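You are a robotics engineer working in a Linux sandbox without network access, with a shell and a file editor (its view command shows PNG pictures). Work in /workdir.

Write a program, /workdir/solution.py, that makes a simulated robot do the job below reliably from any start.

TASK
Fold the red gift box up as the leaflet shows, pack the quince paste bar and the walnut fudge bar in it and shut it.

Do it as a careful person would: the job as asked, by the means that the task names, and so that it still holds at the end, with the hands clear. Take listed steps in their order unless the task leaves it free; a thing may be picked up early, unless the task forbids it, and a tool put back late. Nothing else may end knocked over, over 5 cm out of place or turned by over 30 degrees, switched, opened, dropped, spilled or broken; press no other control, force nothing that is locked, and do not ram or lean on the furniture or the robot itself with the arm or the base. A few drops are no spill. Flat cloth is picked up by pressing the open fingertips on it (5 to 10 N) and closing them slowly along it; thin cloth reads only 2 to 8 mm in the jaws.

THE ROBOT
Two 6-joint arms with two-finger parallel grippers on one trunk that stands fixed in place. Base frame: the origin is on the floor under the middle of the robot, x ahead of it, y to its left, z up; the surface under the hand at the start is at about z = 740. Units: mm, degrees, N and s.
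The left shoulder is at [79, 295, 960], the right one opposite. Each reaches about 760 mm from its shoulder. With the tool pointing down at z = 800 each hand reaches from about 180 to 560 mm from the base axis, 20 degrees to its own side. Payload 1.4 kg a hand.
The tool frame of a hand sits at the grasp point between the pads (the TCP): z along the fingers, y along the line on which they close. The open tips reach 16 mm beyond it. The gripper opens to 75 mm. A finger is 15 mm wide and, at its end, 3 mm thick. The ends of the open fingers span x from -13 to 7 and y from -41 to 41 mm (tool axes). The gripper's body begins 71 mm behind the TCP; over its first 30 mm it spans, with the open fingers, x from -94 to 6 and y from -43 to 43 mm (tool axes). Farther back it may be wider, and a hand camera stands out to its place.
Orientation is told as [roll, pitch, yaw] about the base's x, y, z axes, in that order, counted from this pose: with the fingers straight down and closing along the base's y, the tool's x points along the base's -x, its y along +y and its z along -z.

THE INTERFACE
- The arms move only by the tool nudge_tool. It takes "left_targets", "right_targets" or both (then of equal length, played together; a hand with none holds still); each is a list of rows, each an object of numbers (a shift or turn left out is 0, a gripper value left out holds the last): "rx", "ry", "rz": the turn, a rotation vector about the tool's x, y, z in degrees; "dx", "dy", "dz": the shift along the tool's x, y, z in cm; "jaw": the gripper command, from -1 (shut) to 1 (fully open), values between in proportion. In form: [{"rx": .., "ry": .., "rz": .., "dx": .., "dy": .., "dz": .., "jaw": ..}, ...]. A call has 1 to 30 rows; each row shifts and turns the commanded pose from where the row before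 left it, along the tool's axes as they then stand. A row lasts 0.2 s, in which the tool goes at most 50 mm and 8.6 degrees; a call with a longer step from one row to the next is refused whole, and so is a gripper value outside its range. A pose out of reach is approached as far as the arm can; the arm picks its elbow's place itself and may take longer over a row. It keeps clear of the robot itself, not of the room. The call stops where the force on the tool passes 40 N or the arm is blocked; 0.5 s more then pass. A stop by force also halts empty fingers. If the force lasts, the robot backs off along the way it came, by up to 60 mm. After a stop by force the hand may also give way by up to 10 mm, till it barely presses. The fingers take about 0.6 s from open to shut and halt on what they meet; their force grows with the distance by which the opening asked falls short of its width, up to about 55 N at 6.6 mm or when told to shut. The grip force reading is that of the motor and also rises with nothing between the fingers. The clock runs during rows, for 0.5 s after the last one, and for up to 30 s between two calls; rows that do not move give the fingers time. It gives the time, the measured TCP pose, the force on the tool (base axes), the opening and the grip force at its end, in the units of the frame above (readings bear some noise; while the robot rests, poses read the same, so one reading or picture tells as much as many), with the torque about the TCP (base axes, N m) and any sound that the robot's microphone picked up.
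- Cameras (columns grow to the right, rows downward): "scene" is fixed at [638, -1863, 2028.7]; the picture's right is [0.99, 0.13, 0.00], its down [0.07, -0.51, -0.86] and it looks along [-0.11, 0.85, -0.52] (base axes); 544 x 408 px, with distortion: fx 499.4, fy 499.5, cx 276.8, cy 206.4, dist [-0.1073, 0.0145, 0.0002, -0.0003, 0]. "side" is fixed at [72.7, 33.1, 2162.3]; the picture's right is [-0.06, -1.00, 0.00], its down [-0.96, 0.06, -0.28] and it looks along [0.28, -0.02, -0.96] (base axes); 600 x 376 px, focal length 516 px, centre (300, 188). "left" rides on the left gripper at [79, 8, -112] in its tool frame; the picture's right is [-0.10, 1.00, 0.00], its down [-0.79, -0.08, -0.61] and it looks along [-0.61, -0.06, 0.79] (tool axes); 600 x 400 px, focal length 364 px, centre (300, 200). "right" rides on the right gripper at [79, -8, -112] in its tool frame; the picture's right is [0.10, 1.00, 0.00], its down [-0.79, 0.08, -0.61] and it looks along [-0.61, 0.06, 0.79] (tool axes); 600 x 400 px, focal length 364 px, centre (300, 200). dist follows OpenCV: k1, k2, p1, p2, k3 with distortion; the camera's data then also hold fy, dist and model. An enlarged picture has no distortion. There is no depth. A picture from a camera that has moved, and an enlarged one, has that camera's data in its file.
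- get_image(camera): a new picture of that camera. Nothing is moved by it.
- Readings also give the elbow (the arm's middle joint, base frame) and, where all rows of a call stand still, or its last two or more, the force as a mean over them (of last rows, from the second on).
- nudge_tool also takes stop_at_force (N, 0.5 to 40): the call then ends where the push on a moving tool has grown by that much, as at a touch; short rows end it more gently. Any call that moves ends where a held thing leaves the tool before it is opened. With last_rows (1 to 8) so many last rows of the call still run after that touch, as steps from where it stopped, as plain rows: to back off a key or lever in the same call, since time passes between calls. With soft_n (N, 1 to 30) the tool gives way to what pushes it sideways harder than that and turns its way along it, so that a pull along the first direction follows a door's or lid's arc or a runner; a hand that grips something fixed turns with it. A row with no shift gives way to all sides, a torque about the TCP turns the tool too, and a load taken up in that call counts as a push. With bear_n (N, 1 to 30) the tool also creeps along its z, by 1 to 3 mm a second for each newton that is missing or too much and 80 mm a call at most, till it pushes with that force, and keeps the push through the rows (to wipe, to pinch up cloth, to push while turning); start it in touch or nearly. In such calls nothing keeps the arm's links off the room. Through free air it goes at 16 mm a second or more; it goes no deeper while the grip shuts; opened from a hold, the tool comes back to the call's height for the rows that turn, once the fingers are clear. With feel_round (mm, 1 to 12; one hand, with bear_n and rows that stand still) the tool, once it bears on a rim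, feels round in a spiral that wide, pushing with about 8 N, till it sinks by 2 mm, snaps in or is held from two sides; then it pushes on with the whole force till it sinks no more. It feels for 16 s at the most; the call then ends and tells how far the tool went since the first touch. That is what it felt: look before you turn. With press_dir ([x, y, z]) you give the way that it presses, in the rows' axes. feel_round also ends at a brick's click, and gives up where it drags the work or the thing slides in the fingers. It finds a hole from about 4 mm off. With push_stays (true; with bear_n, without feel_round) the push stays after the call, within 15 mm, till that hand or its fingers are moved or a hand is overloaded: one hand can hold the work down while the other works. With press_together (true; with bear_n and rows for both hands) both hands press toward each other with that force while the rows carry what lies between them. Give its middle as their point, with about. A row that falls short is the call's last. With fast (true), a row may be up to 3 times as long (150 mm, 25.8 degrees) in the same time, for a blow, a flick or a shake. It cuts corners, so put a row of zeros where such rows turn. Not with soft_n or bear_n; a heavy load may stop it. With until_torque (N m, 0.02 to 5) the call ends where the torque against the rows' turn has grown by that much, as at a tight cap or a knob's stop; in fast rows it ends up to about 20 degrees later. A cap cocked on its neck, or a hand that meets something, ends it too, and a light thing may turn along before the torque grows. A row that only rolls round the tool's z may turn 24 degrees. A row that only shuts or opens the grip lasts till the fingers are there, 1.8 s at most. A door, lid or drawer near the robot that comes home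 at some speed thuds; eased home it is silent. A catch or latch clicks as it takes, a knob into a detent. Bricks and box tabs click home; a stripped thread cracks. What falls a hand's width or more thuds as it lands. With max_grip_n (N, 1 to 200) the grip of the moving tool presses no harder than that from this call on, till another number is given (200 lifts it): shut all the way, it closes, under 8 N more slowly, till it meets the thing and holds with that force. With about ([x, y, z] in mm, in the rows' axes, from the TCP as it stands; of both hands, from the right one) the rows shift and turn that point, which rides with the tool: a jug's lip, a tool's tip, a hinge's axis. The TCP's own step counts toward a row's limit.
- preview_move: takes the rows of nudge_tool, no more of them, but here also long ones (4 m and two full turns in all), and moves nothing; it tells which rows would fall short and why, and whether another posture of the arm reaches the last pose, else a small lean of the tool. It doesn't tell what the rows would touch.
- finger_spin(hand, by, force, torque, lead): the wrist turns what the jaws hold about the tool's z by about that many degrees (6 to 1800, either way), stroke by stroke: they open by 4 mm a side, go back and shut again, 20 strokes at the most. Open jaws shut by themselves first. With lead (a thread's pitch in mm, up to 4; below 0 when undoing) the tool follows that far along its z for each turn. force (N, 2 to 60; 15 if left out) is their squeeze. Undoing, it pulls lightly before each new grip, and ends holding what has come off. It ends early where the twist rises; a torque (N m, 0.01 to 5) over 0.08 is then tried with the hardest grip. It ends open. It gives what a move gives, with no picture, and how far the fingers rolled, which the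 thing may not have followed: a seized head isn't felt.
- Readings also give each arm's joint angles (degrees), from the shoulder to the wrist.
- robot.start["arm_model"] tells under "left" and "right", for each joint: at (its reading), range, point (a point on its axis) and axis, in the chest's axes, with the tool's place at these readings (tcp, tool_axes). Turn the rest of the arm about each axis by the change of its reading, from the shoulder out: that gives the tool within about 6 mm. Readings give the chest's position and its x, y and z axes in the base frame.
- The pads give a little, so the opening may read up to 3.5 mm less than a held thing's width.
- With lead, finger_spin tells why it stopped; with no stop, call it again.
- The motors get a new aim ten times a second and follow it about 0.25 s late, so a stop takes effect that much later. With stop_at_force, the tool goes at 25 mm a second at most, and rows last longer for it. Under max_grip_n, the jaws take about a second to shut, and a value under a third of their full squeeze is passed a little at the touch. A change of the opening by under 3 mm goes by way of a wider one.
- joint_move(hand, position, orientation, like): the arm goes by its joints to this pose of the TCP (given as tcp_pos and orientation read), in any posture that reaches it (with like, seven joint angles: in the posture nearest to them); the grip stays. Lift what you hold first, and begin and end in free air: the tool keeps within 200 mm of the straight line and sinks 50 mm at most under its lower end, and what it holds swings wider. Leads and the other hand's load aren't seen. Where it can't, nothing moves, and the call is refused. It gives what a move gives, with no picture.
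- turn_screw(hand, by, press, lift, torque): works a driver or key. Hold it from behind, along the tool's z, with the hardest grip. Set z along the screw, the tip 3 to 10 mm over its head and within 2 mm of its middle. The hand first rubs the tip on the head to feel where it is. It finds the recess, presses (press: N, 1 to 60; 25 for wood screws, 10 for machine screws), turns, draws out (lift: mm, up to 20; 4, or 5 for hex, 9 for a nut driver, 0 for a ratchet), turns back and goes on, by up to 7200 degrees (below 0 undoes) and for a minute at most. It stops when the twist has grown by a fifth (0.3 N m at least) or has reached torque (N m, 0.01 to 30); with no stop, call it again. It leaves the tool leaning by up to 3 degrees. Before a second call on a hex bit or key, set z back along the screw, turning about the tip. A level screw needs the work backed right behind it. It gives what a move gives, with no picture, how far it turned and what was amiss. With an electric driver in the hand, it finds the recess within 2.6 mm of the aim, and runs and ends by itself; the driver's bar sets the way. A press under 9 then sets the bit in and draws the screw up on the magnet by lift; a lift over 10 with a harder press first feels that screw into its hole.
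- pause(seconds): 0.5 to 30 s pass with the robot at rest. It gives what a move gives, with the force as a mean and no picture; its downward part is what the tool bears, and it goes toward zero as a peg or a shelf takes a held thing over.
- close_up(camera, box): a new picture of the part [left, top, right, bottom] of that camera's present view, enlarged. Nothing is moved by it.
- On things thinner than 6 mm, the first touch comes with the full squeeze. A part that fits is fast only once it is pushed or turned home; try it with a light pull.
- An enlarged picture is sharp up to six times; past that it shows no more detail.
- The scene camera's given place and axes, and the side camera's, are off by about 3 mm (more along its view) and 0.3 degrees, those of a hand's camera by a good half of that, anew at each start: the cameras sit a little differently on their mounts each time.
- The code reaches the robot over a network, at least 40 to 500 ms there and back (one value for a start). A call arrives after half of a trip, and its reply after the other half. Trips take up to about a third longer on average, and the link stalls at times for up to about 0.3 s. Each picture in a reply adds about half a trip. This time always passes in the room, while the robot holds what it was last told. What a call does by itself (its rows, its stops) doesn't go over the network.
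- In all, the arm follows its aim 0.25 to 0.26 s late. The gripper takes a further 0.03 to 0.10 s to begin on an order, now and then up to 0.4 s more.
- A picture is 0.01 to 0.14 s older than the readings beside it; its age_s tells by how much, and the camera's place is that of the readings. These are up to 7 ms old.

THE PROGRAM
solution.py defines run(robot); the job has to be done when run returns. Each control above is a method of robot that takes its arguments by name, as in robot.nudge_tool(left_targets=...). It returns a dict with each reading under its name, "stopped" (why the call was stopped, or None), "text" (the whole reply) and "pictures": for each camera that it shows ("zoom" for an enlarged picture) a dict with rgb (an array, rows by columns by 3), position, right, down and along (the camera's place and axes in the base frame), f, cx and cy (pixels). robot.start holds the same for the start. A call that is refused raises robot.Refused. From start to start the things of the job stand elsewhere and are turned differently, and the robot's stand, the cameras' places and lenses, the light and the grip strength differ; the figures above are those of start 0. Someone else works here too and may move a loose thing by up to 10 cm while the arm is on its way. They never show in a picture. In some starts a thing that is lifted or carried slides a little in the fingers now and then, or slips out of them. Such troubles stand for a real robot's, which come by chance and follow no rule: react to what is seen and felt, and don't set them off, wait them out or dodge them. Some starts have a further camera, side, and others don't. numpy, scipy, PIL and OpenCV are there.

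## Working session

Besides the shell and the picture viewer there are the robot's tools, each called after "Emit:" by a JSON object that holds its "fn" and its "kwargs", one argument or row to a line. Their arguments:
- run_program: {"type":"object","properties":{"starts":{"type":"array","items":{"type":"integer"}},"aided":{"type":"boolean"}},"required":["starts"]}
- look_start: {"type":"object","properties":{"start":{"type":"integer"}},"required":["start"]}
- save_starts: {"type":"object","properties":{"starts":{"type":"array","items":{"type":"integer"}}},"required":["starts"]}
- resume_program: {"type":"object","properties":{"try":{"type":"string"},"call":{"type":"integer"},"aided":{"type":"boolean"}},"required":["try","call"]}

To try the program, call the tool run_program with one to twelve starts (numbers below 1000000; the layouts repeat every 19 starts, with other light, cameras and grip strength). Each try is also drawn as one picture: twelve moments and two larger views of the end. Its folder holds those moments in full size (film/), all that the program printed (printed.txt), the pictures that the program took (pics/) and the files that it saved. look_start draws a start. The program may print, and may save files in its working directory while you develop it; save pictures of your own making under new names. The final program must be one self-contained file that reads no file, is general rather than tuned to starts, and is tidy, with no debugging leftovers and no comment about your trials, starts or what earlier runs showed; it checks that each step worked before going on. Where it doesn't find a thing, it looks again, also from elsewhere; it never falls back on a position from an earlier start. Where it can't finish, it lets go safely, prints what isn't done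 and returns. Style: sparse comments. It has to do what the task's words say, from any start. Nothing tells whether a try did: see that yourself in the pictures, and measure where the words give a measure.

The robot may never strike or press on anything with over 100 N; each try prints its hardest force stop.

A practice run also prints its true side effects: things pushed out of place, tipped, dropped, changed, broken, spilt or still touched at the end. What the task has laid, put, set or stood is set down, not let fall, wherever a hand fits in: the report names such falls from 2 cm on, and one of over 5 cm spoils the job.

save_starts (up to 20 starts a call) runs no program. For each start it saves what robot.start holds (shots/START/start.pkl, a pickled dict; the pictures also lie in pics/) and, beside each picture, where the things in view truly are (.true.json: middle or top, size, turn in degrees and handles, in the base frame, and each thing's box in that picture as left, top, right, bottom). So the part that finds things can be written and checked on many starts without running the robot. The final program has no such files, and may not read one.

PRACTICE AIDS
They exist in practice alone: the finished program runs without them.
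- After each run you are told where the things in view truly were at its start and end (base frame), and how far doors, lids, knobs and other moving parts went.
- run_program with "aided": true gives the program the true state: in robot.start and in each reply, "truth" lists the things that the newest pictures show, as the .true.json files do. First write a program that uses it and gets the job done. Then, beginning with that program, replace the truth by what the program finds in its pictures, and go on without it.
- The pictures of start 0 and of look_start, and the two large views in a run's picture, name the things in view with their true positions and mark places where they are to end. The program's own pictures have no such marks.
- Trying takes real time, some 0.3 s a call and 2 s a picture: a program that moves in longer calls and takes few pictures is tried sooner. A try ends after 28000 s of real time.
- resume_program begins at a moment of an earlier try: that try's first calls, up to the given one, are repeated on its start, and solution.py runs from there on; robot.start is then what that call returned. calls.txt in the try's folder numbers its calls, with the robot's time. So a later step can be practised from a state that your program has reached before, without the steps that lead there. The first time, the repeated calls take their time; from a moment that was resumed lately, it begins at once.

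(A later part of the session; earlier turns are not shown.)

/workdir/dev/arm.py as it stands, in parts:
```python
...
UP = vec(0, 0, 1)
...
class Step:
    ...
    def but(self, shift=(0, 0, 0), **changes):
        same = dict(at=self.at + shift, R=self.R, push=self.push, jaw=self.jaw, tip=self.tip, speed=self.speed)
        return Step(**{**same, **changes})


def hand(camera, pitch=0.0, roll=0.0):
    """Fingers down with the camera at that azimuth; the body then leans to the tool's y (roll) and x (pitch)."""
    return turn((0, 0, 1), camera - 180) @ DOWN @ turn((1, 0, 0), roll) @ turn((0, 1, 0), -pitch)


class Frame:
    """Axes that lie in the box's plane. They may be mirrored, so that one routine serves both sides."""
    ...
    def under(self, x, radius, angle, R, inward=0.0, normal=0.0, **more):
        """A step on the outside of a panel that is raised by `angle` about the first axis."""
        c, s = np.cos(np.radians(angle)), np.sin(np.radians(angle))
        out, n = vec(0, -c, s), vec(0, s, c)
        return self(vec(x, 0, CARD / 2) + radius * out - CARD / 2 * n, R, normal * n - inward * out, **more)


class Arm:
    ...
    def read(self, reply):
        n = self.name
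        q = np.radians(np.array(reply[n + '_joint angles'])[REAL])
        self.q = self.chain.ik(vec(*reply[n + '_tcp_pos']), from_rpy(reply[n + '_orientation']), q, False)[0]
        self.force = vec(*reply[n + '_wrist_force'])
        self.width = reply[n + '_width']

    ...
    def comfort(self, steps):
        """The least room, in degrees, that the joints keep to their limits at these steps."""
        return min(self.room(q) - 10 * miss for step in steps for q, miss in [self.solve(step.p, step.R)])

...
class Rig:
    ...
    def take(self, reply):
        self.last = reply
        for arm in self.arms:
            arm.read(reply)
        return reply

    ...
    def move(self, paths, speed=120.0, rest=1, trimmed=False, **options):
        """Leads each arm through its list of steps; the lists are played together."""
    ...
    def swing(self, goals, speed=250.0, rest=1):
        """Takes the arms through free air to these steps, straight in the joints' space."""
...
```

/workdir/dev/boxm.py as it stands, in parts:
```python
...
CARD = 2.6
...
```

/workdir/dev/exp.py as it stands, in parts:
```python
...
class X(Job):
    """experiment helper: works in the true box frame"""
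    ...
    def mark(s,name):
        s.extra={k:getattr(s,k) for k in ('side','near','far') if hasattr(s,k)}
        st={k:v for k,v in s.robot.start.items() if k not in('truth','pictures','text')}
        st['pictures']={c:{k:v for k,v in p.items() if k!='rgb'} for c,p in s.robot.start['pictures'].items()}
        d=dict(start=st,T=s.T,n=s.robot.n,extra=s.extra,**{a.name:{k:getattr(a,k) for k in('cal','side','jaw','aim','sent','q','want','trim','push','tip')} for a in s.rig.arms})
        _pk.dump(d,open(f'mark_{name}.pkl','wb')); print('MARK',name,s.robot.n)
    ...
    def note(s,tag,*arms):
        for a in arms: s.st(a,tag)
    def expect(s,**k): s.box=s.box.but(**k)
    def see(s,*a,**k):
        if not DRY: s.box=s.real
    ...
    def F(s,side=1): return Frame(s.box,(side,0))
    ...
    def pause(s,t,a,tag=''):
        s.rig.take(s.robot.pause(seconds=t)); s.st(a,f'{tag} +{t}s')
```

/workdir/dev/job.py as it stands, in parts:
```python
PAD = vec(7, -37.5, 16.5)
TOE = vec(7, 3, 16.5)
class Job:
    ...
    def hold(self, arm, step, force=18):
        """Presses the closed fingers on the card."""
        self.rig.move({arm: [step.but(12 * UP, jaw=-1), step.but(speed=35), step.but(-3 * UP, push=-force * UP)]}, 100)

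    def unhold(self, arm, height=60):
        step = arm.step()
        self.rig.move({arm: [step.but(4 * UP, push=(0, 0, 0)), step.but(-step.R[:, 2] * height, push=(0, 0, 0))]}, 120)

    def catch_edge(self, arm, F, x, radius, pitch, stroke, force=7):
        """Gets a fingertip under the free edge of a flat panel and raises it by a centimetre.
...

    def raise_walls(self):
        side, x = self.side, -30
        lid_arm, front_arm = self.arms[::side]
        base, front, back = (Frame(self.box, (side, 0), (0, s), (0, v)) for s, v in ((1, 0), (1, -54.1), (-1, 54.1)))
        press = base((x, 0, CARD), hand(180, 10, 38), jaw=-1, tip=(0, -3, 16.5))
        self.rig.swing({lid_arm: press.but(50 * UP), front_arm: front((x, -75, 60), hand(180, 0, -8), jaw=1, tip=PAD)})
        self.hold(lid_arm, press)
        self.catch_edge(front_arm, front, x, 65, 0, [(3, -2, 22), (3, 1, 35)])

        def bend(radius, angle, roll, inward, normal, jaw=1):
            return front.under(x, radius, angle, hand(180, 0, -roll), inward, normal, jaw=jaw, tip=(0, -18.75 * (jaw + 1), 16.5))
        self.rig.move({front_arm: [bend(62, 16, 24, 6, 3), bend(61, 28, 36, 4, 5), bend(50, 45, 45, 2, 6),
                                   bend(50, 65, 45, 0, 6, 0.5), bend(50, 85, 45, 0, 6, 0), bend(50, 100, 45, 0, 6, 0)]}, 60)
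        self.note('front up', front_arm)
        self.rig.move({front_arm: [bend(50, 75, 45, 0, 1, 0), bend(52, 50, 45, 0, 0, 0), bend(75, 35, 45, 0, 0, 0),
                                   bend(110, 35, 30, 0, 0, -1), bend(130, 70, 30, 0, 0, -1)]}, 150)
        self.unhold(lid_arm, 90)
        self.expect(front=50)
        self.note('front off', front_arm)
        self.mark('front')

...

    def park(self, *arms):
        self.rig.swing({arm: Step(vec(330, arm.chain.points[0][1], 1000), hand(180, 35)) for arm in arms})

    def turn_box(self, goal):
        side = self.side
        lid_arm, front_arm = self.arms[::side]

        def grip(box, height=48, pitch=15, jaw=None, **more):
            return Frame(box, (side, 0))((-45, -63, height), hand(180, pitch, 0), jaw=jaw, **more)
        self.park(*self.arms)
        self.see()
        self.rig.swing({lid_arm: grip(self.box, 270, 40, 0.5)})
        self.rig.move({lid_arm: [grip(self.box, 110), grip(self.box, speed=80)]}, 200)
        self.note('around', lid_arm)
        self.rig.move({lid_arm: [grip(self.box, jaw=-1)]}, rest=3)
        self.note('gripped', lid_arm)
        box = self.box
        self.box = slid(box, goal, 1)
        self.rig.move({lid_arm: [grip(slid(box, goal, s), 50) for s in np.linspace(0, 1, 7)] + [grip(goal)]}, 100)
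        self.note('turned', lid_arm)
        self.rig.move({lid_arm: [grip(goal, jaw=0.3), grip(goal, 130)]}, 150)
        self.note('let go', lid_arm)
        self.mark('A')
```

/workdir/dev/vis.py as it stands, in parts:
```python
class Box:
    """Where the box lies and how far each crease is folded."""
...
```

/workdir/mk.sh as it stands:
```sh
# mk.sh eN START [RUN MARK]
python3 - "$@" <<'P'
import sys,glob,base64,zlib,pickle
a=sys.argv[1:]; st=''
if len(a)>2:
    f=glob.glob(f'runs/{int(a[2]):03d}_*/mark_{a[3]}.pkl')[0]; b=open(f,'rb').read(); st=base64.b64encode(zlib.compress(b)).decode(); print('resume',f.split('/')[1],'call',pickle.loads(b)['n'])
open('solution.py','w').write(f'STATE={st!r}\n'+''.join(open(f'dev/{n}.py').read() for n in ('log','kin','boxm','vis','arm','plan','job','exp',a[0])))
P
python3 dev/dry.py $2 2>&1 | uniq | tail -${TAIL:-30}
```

Emit:
{"fn": "resume_program", "kwargs": {
  "try": "035_start17",
  "call": 47,
  "aided": true
}}

```text
start 17: the program ran to its end; ended at 177 s after 23 calls; force stops 0; side effects: none; picture: runs/040_start17/film.png
truly, at the start (base frame, mm): red gift box middle [458.0, -45.0, 741.0], turned -49.0 degrees; quince paste bar middle [435.0, 341.0, 749.0], turned -130.0 degrees; red gift box inside top [461.0, -43.0, 743.0], turned -49.0 degrees; walnut fudge bar middle [392.0, -300.0, 749.0], turned -36.0 degrees; red gift box left inner wall middle [333.0, 101.0, 741.0], turned to 0.0 degrees (shut 90.0, open 0.0); red gift box left wall top middle [356.0, 74.0, 741.0], turned to 0.0 degrees (shut 90.0, open 0.0); red gift box left front ear middle [322.0, -18.0, 741.0], turned to -0.0 degrees (shut 90.0, open 0.0); red gift box left outer wall middle [379.0, 47.0, 741.0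], turned to -0.0 degrees (shut 90.0, open 0.0); red gift box left back ear middle [452.0, 93.0, 741.0], turned to 0.0 degrees (shut 90.0, open 0.0); red gift box front wall middle [392.0, -101.0, 741.0], turned to 0.0 degrees (shut 90.0, open 0.0); red gift box left lid wing middle [522.0, 143.0, 741.0], turned to 0.0 degrees (shut 90.0, open 0.0); red gift box back wall middle [524.0, 11.0, 741.0], turned to -0.0 degrees (shut 90.0, open 0.0); red gift box right front ear middle [464.0, -183.0, 741.0], turned to -0.0 degrees (shut 90.0, open 0.0); red gift box lid middle [588.0, 66.0, 741.0], turned to -0.0 degrees (shut 90.0, open 0.0); red gift box right outer wall middle [536.0, -137.0, 741.0], turned to -0.0 degrees (shut 90.0, open 0.0)
truly, at the end (base frame, mm): red gift box middle [402.0, -2.0, 741.0], turned -92.0 degrees; quince paste bar middle [435.0, 341.0, 749.0], turned -130.0 degrees; red gift box inside top [406.0, -3.0, 743.0], turned -92.0 degrees; walnut fudge bar middle [392.0, -300.0, 749.0], turned -36.0 degrees; red gift box front wall middle [338.0, 0.0, 772.0], turned to 71.7 degrees (shut 90.0, open 0.0); red gift box left front ear middle [342.0, 108.0, 771.0], turned to 0.0 degrees (shut 90.0, open 0.0); red gift box left lid wing middle [488.0, 96.0, 855.0], turned to 0.5 degrees (shut 90.0, open 0.0); red gift box lid middle [485.0, -5.0, 855.0], turned to 0.2 degrees (shut 90.0, open 0.0); red gift box left outer wall middle [406.0, 118.0, 742.0], turned to 0.3 degrees (shut 90.0, open 0.0); red gift box back wall middle [464.0, -5.0, 773.0], turned to 75.6 degrees (shut 90.0, open 0.0); red gift box left back ear middle [468.0, 104.0, 772.0], turned to -0.9 degrees (shut 90.0, open 0.0); red gift box tuck flap middle [504.0, -6.0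, 934.0], turned to 1.3 degrees (shut 90.0, open 0.0); red gift box left wall top middle [407.0, 154.0, 742.0], turned to 0.0 degrees (shut 90.0, open 0.0); red gift box right front ear middle [335.0, -109.0, 771.0], turned to 0.0 degrees (shut 90.0, open 0.0); red gift box left inner wall middle [408.0, 190.0, 742.0], turned to 0.0 degrees (shut 90.0, open 0.0); red gift box right lid wing middle [482.0, -106.0, 855.0], turned to 0.3 degrees (shut 90.0, open 0.0)
truly, parts that move: red gift box left inner wall turns from 90 (shut) to 0 (open) degrees: 0 at the start, 0 to 0 on the way, 0 at the end; red gift box left wall top turns from 90 (shut) to 0 (open) degrees: 0 at the start, 0 to 0 on the way, 0 at the end; red gift box left front ear turns from 90 (shut) to 0 (open) degrees: -0 at the start, -0 to -0 on the way, 0 at the end; red gift box left outer wall turns from 90 (shut) to 0 (open) degrees: -0 at the start, -0 to 0.3 on the way, 0.3 at the end; red gift box left back ear turns from 90 (shut) to 0 (open) degrees: 0 at the start, -9.1 to 0 on the way, -0.9 at the end; red gift box front wall turns from 90 (shut) to 0 (open) degrees: 0 at the start, 0 to 124.3 on the way, 71.7 at the end; red gift box left lid wing turns from 90 (shut) to 0 (open) degrees: 0 at the start, 0 to 0.6 on the way, 0.5 at the end; red gift box back wall turns from 90 (shut) to 0 (open) degrees: -0 at the start, -0 to 140.6 on the way, 75.6 at the end
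err (-6 -1 0) rot (0 1 0) F (-6 -1 2) w0.0 | front=50 wingL=0.5 back=47 lid=0.8 tuck=1.4 box 442,-34,741 -19 0
ready r 59 tip (-6 -92 35) err (-5 -3 -2) rot (-1 1 0) F (-4 -2 3) w0.0 | front=50 wingL=0.5 back=47 lid=0.8 tuck=1.4 box 442,-34,741 -19 0
squeezed l 60 tip (-14 35 43) err (6 5 10) rot (0 -1 0) F (4 5 -2) w0.0 | front=79 wingL=0.5 back=125 lid=0.9 tuck=1.3 box 443,-27,757 -17 15
squeezed r 60 tip (-9 -51 52) err (-2 -1 2) rot (0 0 1) F (-2 -6 3) w0.0 | front=79 wingL=0.5 back=125 lid=0.9 tuck=1.3 box 443,-27,757 -17 15
squeezed l 61 tip (-12 21 36) err (10 -8 12) rot (-2 -3 0) F (-1 6 0) w0.0 | bearL=-1.4 front=96 wingL=0.5 back=136 lid=0.9 tuck=1.3 bearR=-1.4 box 440,-16,746 -16 5
squeezed r 61 tip (-8 -50 32) err (3 6 16) rot (2 -2 1) F (-1 -7 3) w0.0 | bearL=-1.4 front=96 wingL=0.5 back=136 lid=0.9 tuck=1.3 bearR=-1.4 box 440,-16,746 -16 5
squeezed l 62 tip (-13 16 31) err (10 -20 7) rot (-4 -3 -1) F (-4 9 4) w0.0 | bearL=-4 front=120 wingL=0.5 back=138 lid=0.9 tuck=1.3 bearR=-4 box 442,-12,741 -15 0
squeezed r 62 tip (-9 -44 20) err (3 9 18) rot (3 -2 1) F (-2 -10 6) w0.0 | bearL=-4 front=120 wingL=0.5 back=138 lid=0.9 tuck=1.3 bearR=-4 box 442,-12,741 -15 0
held l 63 tip (-13 15 30) err (9 -19 8) rot (-4 -3 -1) F (-6 8 5) w0.0 | bearL=-9 front=124 wingL=0.5 back=141 lid=0.9 tuck=1.3 bearR=-9 box 442,-12,741 -15 0
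held r 63 tip (-9 -43 19) err (3 8 19) rot (3 -2 1) F (-2 -9 4) w0.0 | bearL=-9 front=124 wingL=0.5 back=141 lid=0.9 tuck=1.3 bearR=-9 box 442,-12,741 -15 0
released l 64 tip (-9 133 67) err (3 -2 -3) rot (0 0 0) F (-2 -2 1) w0.0 | bearL=-0.9 front=72 wingL=0.5 back=81 lid=0.6 tuck=1.3 bearR=-0.9 box 436,-31,741 -20 0
released r 64 tip (-6 -133 63) err (5 1 1) rot (1 -1 0) F (-1 0 -2) w0.0 | bearL=-0.9 front=72 wingL=0.5 back=81 lid=0.6 tuck=1.3 bearR=-0.9 box 436,-31,741 -20 0
MARK walls 64
around l 67 tip (-47 -65 45) err (2 2 3) rot (1 0 0) F (2 -1 1) w56.4 | bearL=-0.9 front=72 wingL=0.5 back=81 lid=0.6 tuck=1.3 bearR=-0.9 box 436,-31,741 -20 0
gripped l 68 tip (-47 -56 46) err (1 -2 2) rot (0 0 0) F (0 -1 2) w2.7 | bearL=-0.9 front=90 wingL=0.5 back=76 tuck=1.3 bearR=-0.9 box 436,-37,742 -21 0
turned l 69 tip (-45 -55 46) err (-1 2 2) rot (0 0 1) F (4 2 4) w2.7 | bearL=-0.9 front=90 wingL=0.5 back=76 tuck=1.3 bearR=-0.9 box 399,-2,742 -91 0
let go l 70 tip (-46 -61 131) err (1 4 -1) rot (1 0 1) F (0 -1 -2) w48.4 | bearL=-0.9 front=72 wingL=0.5 back=76 tuck=1.3 bearR=-0.9 box 402,-2,741 -92 0
MARK A 70
real time 123.1 calls 70
```

```bash
cd /workdir; cat $(ls -d runs/* | tail -1)/printed.txt | cut -c1-190 | head -12
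```

```text
pitch 25
scoop up l 50 tip (-28 274 44) err (-2 0 1) rot (1 0 0) F (0 7 -2) w75.1 | front=50 back=5 lid=7 tuck=2.3 box 442,-33,741 -19 0
scoop l 51 tip (-32 292 33) err (2 2 -1) rot (0 0 1) F (-5 -2 1) w74.6 | front=50 wingL=0.6 lid=-0.5 tuck=1.0 box 442,-33,741 -19 0
catch l 52 tip (-25 277 10) err (-5 3 -1) rot (1 1 0) F (-1 4 -2) w74.8 | front=50 wingL=0.6 back=1.2 lid=1.5 tuck=0.9 box 442,-33,741 -19 0
curl l 53 tip (-30 233 117) err (0 -6 4) rot (-1 0 -1) F (3 5 -2) w74.8 | front=50 wingL=0.6 back=22 lid=14 tuck=5 box 442,-33,741 -19 0
curl top l 54 tip (-34 12 211) err (3 6 0) rot (1 0 0) F (-5 2 -1) w37.5 | front=50 wingL=0.6 back=93 lid=10 tuck=4 box 443,-33,741 -19 0
curl held l 55 tip (-34 12 211) err (3 6 0) rot (1 0 0) F (-5 2 -2) w37.5 | front=50 wingL=0.6 back=94 lid=9 tuck=4 box 443,-33,741 -19 0
curl off l 56 tip (-34 271 151) err (3 -3 -1) rot (0 0 0) F (-5 -4 -1) w74.4 | front=50 wingL=0.6 back=47 lid=0.9 tuck=1.4 box 443,-33,741 -19 0
MARK back 56
back off l 57 tip (-5 100 29) err (-6 -1 0) rot (0 1 0) F (-7 -3 2) w0.0 | front=50 wingL=0.5 back=47 lid=0.9 tuck=1.4 box 443,-33,741 -19 0
ready l 59 tip (-5 102 29) err (-6 -1 0) rot (0 1 0) F (-6 -1 2) w0.0 | front=50 wingL=0.5 back=47 lid=0.8 tuck=1.4 box 442,-34,741 -19 0
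ready r 59 tip (-6 -92 35) err (-5 -3 -2) rot (-1 1 0) F (-4 -2 3) w0.0 | front=50 wingL=0.5 back=47 lid=0.8 tuck=1.4 box 442,-34,741 -19 0
```

```bash
cd /workdir; python3 - <<'E'
s=open('dev/job.py').read()
a=s.index("    def raise_walls"); b=s.index("    def park(")
s=s[:a]+'''    def wall_frames(self):
        return (Frame(self.box, (self.side, 0), (0, s), (0, v)) for s, v in ((1, 0), (1, -54.1), (-1, 54.1)))

    def loosen_front(self):
        lid_arm, front_arm = self.arms[::self.side]
        base, front, _ = self.wall_frames()
        press = base((-30, 0, CARD), hand(180, 10, 38), jaw=-1, tip=(7, -3, 16.5))
        self.rig.swing({lid_arm: press.but(50 * UP), front_arm: front((-30, -75, 60), hand(180, 5, -8), jaw=1, tip=PAD)})
        self.hold(lid_arm, press)
        self.catch_edge(front_arm, front, -30, 65, 5, [(3, -2, 22), (3, 1, 35)])

        def bend(radius, angle, roll, inward=0, normal=0):
            return front.under(-30, radius, angle, hand(180, 5, -roll), inward, normal, tip=PAD)
        self.rig.move({front_arm: [bend(62, 16, 24, 6, 3), bend(61, 28, 34, 4, 5), bend(56, 48, 40, 2, 6)]}, 60)
        self.note('front up', front_arm)
        self.rig.move({front_arm: [bend(58, 30, 40, 0, 2), bend(62, 15, 40), bend(90, 12, 35), bend(110, 40, 35)]}, 120)
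        self.expect(front=18)
        self.unhold(lid_arm, 90)
        self.note('front off', front_arm)
        self.mark('front')

    def push_wall(self, arm, F, pitch, way):
        """Bends a wall over to its stop with the closed fingers and keeps it there till the crease has set."""
        def bend(radius, angle, roll, normal=0):
            return F.under(-20, radius, angle, hand(180, pitch, -roll), 0, normal, jaw=-1, tip=TOE)
        self.rig.move({arm: [bend(*point) for point in way] + [bend(52, 100, 42, 6), bend(52, 120, 36, 6), bend(52, 140, 30, 6)]}, 70)
        self.note('pushed', arm)
        self.rig.take(self.robot.pause(seconds=6))
        self.note('held', arm)
        self.rig.move({arm: [bend(52, 115, 36, 3), bend(52, 90, 42, 1), bend(54, 70, 45), bend(120, 45, 40)]}, 80)

    def raise_back(self):
        lid_arm, front_arm = self.arms[::self.side]
        base, _, back = self.wall_frames()
        press = base((-30, -15, CARD), hand(180, 5, -54), jaw=-1, tip=(7, 3, 16.5))
        pitch = max((5, 15, 25), key=lambda p: lid_arm.comfort(
            [back.under(-30, r, a, hand(180, p, -roll)) for r, a, roll in ((240, 0, 8), (255, 35, 48), (213, 95, 15))]) - 0.3 * p)
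        print('pitch', pitch)
        self.rig.swing({front_arm: press.but(70 * UP), lid_arm: back((-30, -240, 60), hand(180, pitch, -8), jaw=1, tip=PAD)})
        self.hold(front_arm, press, 20)
        self.note('hold', front_arm)
        self.catch_edge(lid_arm, back, -30, 229.4, pitch, [(4, 20, 8), (9, 45, 8)], 6)

        def curl(radius, angle, roll, inward=0, normal=0, jaw=1, pitch=pitch):
            return back.under(-30, radius, angle, hand(180, pitch, -roll), inward, normal, jaw=jaw, tip=(7, -18.75 * (jaw + 1), 16.5))
        self.rig.move({lid_arm: [curl(226, 6, 28, 5), curl(223, 13, 42, 4), curl(212, 22, 52, 3), curl(210, 35, 52, 0, 1)]}, 80)
        self.rig.move({lid_arm: [curl(212, 50, 48, 0, 1.5), curl(213, 65, 38, 0, 2), curl(213, 80, 25, 0, 2), curl(213, 95, 15, 0, 2)]}, 120)
        self.note('curl top', lid_arm)
        self.rig.move({lid_arm: [curl(213, 80, 25), curl(213, 65, 37), curl(213, 50, 45), curl(218, 36, 48), curl(260, 30, 48),
                                 curl(240, 15, 52, jaw=-1), curl(120, 13, 63, pitch=10, jaw=-1)]}, 150)
        self.expect(back=40)
        self.note('curl off', lid_arm)
        self.push_wall(lid_arm, back, 10, [(53, 28, 65), (52, 50, 62, 1), (52, 75, 52, 4)])
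        self.expect(back=80)
        self.unhold(front_arm, 110)
        self.note('back off', lid_arm)
        self.mark('back')

    def raise_front(self):
        lid_arm, front_arm = self.arms[::self.side]
        base, front, _ = self.wall_frames()
        press = base((-45, 15, CARD), hand(180, 20, 0), jaw=-1, tip=(7, 0, 16.5))
        self.rig.swing({front_arm: front.under(-20, 130, 20, hand(180, 5, -45), jaw=-1, tip=TOE)})
        self.park(lid_arm)
        self.rig.swing({lid_arm: base((-60, 0, 270), hand(180, 40, 0))})
        self.rig.move({lid_arm: [press.but(100 * UP)]}, 200)
        self.hold(lid_arm, press, 25)
        self.note('hold', lid_arm)
        self.push_wall(front_arm, front, 5, [(85, 5, 50), (54, 7, 50), (52, 25, 50, 2), (52, 48, 48, 5), (52, 75, 45, 6)])
        self.expect(front=80)
        self.unhold(lid_arm, 110)
        self.note('front off', front_arm)
        self.mark('walls')

'''+s[b:]
s=s.replace("""        self.park(*self.arms)
        self.see()
        self.rig.swing({lid_arm: grip(self.box, 270, 40, 0.5)})
        self.rig.move({lid_arm: [grip(self.box, 110), grip""","""        self.park(front_arm)
        self.see()
        self.rig.move({lid_arm: [grip(self.box, 110, jaw=0.5), grip""").replace("(-45, -63, height)","(-45, -59, height)")
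open('dev/job.py','w').write(s)
E
cat > dev/e16.py <<'E'
def go(robot):
    x=X(robot); x.loosen_front(); x.raise_back(); x.raise_front(); x.turn_box(Box(410,0,-90))
E
HIT=1 sh mk.sh e16 17 28 S
```

```text
resume 028_start17 call 40
call 48 touch l/base/fing@0 l/back/fing@0 l/lid/body@0
call 59 touch l/lid/body@3 l/tuck/body@4 l/lid/fing@5 l/tuck/fing@8
call 60 touch r/front/fing@0 r/fearL/cam@0 r/base/fing@1 r/front/body@3
ARMS CLOSE 8 [349.  45. 675.] [413. -40. 787.]
call 69 touch l/base/fing@0 l/back/fing@0 l/lid/body@0 l/bearL/body@0 l/wingL/wrist@0 l/outerL/fing@0 l/wingL/body@1 l/back/body@2
call 72 touch l/front/fing@2
call 73 touch l/front/fing@8
sim time 102.60000000000062
```

```bash
cd /workdir && cat mk.sh && wc -l dev/*.py && cat dev/job.py
```

```text
# mk.sh eN START [RUN MARK]
python3 - "$@" <<'P'
import sys,glob,base64,zlib,pickle
a=sys.argv[1:]; st=''
if len(a)>2:
    f=glob.glob(f'runs/{int(a[2]):03d}_*/mark_{a[3]}.pkl')[0]; b=open(f,'rb').read(); st=base64.b64encode(zlib.compress(b)).decode(); print('resume',f.split('/')[1],'call',pickle.loads(b)['n'])
open('solution.py','w').write(f'STATE={st!r}\n'+''.join(open(f'dev/{n}.py').read() for n in ('log','kin','boxm','vis','arm','plan','job','exp',a[0])))
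P
python3 dev/dry.py $2 2>&1 | uniq | tail -${TAIL:-30}
   321 dev/arm.py
   222 dev/arm_old.py
    66 dev/boxm.py
    51 dev/dry.py
    31 dev/e1.py
    19 dev/e10.py
    28 dev/e11.py
    19 dev/e12.py
    31 dev/e13.py
    20 dev/e14.py
    18 dev/e15.py
    19 dev/e15a.py
     2 dev/e16.py
    56 dev/e2.py
    25 dev/e3.py
    48 dev/e4.py
    22 dev/e5.py
    12 dev/e6.py
    28 dev/e7.py
    22 dev/e8.py
    34 dev/e9.py
    86 dev/exp.py
    65 dev/geo.py
   159 dev/job.py
    77 dev/kin.py
    13 dev/lib.py
    13 dev/log.py
    46 dev/plan.py
    20 dev/rect.py
    21 dev/sheet.py
    13 dev/t1.py
    23 dev/t10.py
    19 dev/t11.py
    19 dev/t12.py
     5 dev/t13.py
    11 dev/t14.py
    11 dev/t15.py
    20 dev/t16.py
     9 dev/t17.py
    19 dev/t18.py
    22 dev/t19.py
    24 dev/t2.py
     9 dev/t20.py
    12 dev/t3.py
    55 dev/t4.py
    31 dev/t5.py
    21 dev/t6.py
     9 dev/t7.py
    13 dev/t8.py
    12 dev/t9.py
   149 dev/vis.py
  2100 total
PAD = vec(7, -37.5, 16.5)
TOE = vec(7, 3, 16.5)




class Job:
    def __init__(self, robot):
        self.rig = Rig(robot)
        self.left, self.right = self.arms = self.rig.arms

    def slide(self, pair, end):
        """Cages the flat blank between two fingertips and slides it."""
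        box, paths = self.box, {}
        for arm, nook, other in zip(self.arms, pair, pair[::-1]):
            inward = unit(vec(*other, 0) - vec(*nook, 0))

            def peg(box, gap, w, push, **more):
                p = box.at(*(vec(*nook, w) - inward * gap))
                return Step(p, arm.easy(p), push, jaw=-1, **more)
            way = [slid(box, end, s) for s in np.linspace(0, 1, 2 + int(remaining(box, end) / 40))]
            along = unit(end.at(*nook) - box.at(*nook) + 1e-6)
            paths[arm] = ([peg(box, 2, 70, (0, 0, 0))],
                          [peg(box, 2, 12, (0, 0, 0)), peg(box, 2, -3, -2 * UP, speed=35)],
                          [peg(b, -8, -3, 1.5 * along - 2 * UP) for b in way],
                          [peg(end, 0, 8, (0, 0, 0), speed=50), peg(end, 10, 80, (0, 0, 0))])
        self.rig.swing({arm: paths[arm][0][0] for arm in self.arms})
        for stage, speed in ((1, 120), (2, 60), (3, 150)):
            self.rig.move({arm: paths[arm][stage] for arm in self.arms}, speed)
            self.note('slide', *self.arms)

    def hold(self, arm, step, force=18):
        """Presses the closed fingers on the card."""
        self.rig.move({arm: [step.but(12 * UP, jaw=-1), step.but(speed=35), step.but(-3 * UP, push=-force * UP)]}, 100)

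    def unhold(self, arm, height=60):
        step = arm.step()
        self.rig.move({arm: [step.but(4 * UP, push=(0, 0, 0)), step.but(-step.R[:, 2] * height, push=(0, 0, 0))]}, 120)

    def catch_edge(self, arm, F, x, radius, pitch, stroke, force=7):
        """Gets a fingertip under the free edge of a flat panel and raises it by a centimetre.

        The first stroke (inward, height, roll) drags the edge up, which leaves a gap that the second one finds."""
        def at(inward, height, roll, push=(0, 0, 0), speed=None):
            return F((x, inward - radius, height), hand(180, pitch, -roll), push, 1, PAD, speed)

        for _ in range(4):
            _, top, roll = stroke[-1]
            self.rig.move({arm: [at(-10, 14, 8), at(-10, 0, 8, speed=35), at(-10, -3, 8, (0, 0, -3)),
                                 at(2, -3, 8, (0, 4, -3), 20), at(3, -4, 8, (0, force, -12)), at(3, -3, 10, (0, force, -3))]
                           + [at(*point, (0, force, 0), 35) for point in stroke]}, 100)
            self.note('scoop up', arm)
            self.rig.move({arm: [at(2, top * 0.7, roll), at(-10, top * 0.7 + 1, roll, speed=40)]}, 100)
            self.note('scoop', arm)
            self.rig.move({arm: [at(-10, 8, 12), at(-10, -3, 12, (0, 0, -3), 35), at(2, -3, 12, (0, 4, -3), 20),
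                                 at(3, -3, 12, (0, force, -1)), at(3, 3, 14, (0, force, 0.5), 30),
                                 at(3, 9, 17, (0, force, 1.5), 30)]}, 100)
            self.note('catch', arm)
            if F.local(arm.point())[1] + radius < 5 + 1.3 * force:
                return
            self.rig.move({arm: [at(5, 20, 12), at(-12, 20, 8)]}, 100)
        raise Failed('an edge of the blank could not be lifted')

    def wall_frames(self):
        return (Frame(self.box, (self.side, 0), (0, s), (0, v)) for s, v in ((1, 0), (1, -54.1), (-1, 54.1)))

    def loosen_front(self):
        lid_arm, front_arm = self.arms[::self.side]
        base, front, _ = self.wall_frames()
        press = base((-30, 0, CARD), hand(180, 10, 38), jaw=-1, tip=(7, -3, 16.5))
        self.rig.swing({lid_arm: press.but(50 * UP), front_arm: front((-30, -75, 60), hand(180, 5, -8), jaw=1, tip=PAD)})
        self.hold(lid_arm, press)
        self.catch_edge(front_arm, front, -30, 65, 5, [(3, -2, 22), (3, 1, 35)])

        def bend(radius, angle, roll, inward=0, normal=0):
            return front.under(-30, radius, angle, hand(180, 5, -roll), inward, normal, tip=PAD)
        self.rig.move({front_arm: [bend(62, 16, 24, 6, 3), bend(61, 28, 34, 4, 5), bend(56, 48, 40, 2, 6)]}, 60)
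        self.note('front up', front_arm)
        self.rig.move({front_arm: [bend(58, 30, 40, 0, 2), bend(62, 15, 40), bend(90, 12, 35), bend(110, 40, 35)]}, 120)
        self.expect(front=18)
        self.unhold(lid_arm, 90)
        self.note('front off', front_arm)
        self.mark('front')

    def push_wall(self, arm, F, pitch, way):
        """Bends a wall over to its stop with the closed fingers and keeps it there till the crease has set."""
        def bend(radius, angle, roll, normal=0):
            return F.under(-20, radius, angle, hand(180, pitch, -roll), 0, normal, jaw=-1, tip=TOE)
        self.rig.move({arm: [bend(*point) for point in way] + [bend(52, 100, 42, 6), bend(52, 120, 36, 6), bend(52, 140, 30, 6)]}, 70)
        self.note('pushed', arm)
        self.rig.take(self.robot.pause(seconds=6))
        self.note('held', arm)
        self.rig.move({arm: [bend(52, 115, 36, 3), bend(52, 90, 42, 1), bend(54, 70, 45), bend(120, 45, 40)]}, 80)

    def raise_back(self):
        lid_arm, front_arm = self.arms[::self.side]
        base, _, back = self.wall_frames()
        press = base((-30, -15, CARD), hand(180, 5, -54), jaw=-1, tip=(7, 3, 16.5))
        pitch = max((5, 15, 25), key=lambda p: lid_arm.comfort(
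            [back.under(-30, r, a, hand(180, p, -roll)) for r, a, roll in ((240, 0, 8), (255, 35, 48), (213, 95, 15))]) - 0.3 * p)
        print('pitch', pitch)
        self.rig.swing({front_arm: press.but(70 * UP), lid_arm: back((-30, -240, 60), hand(180, pitch, -8), jaw=1, tip=PAD)})
        self.hold(front_arm, press, 20)
        self.note('hold', front_arm)
        self.catch_edge(lid_arm, back, -30, 229.4, pitch, [(4, 20, 8), (9, 45, 8)], 6)

        def curl(radius, angle, roll, inward=0, normal=0, jaw=1, pitch=pitch):
            return back.under(-30, radius, angle, hand(180, pitch, -roll), inward, normal, jaw=jaw, tip=(7, -18.75 * (jaw + 1), 16.5))
        self.rig.move({lid_arm: [curl(226, 6, 28, 5), curl(223, 13, 42, 4), curl(212, 22, 52, 3), curl(210, 35, 52, 0, 1)]}, 80)
        self.rig.move({lid_arm: [curl(212, 50, 48, 0, 1.5), curl(213, 65, 38, 0, 2), curl(213, 80, 25, 0, 2), curl(213, 95, 15, 0, 2)]}, 120)
        self.note('curl top', lid_arm)
        self.rig.move({lid_arm: [curl(213, 80, 25), curl(213, 65, 37), curl(213, 50, 45), curl(218, 36, 48), curl(260, 30, 48),
                                 curl(240, 15, 52, jaw=-1), curl(120, 13, 63, pitch=10, jaw=-1)]}, 150)
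        self.expect(back=40)
        self.note('curl off', lid_arm)
        self.push_wall(lid_arm, back, 10, [(53, 28, 65), (52, 50, 62, 1), (52, 75, 52, 4)])
        self.expect(back=80)
        self.unhold(front_arm, 110)
        self.note('back off', lid_arm)
        self.mark('back')

    def raise_front(self):
        lid_arm, front_arm = self.arms[::self.side]
        base, front, _ = self.wall_frames()
        press = base((-45, 15, CARD), hand(180, 20, 0), jaw=-1, tip=(7, 0, 16.5))
        self.rig.swing({front_arm: front.under(-20, 130, 20, hand(180, 5, -45), jaw=-1, tip=TOE)})
        self.park(lid_arm)
        self.rig.swing({lid_arm: base((-60, 0, 270), hand(180, 40, 0))})
        self.rig.move({lid_arm: [press.but(100 * UP)]}, 200)
        self.hold(lid_arm, press, 25)
        self.note('hold', lid_arm)
        self.push_wall(front_arm, front, 5, [(85, 5, 50), (54, 7, 50), (52, 25, 50, 2), (52, 48, 48, 5), (52, 75, 45, 6)])
        self.expect(front=80)
        self.unhold(lid_arm, 110)
        self.note('front off', front_arm)
        self.mark('walls')

    def park(self, *arms):
        self.rig.swing({arm: Step(vec(330, arm.chain.points[0][1], 1000), hand(180, 35)) for arm in arms})

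    def turn_box(self, goal):
        side = self.side
        lid_arm, front_arm = self.arms[::side]

        def grip(box, height=48, pitch=15, jaw=None, **more):
            return Frame(box, (side, 0))((-45, -59, height), hand(180, pitch, 0), jaw=jaw, **more)
        self.park(front_arm)
        self.see()
        self.rig.move({lid_arm: [grip(self.box, 110, jaw=0.5), grip(self.box, speed=80)]}, 200)
        self.note('around', lid_arm)
        self.rig.move({lid_arm: [grip(self.box, jaw=-1)]}, rest=3)
        self.note('gripped', lid_arm)
        box = self.box
        self.box = slid(box, goal, 1)
        self.rig.move({lid_arm: [grip(slid(box, goal, s), 50) for s in np.linspace(0, 1, 7)] + [grip(goal)]}, 100)
        self.note('turned', lid_arm)
        self.rig.move({lid_arm: [grip(goal, jaw=0.3), grip(goal, 130)]}, 150)
        self.note('let go', lid_arm)
        self.mark('A')
```

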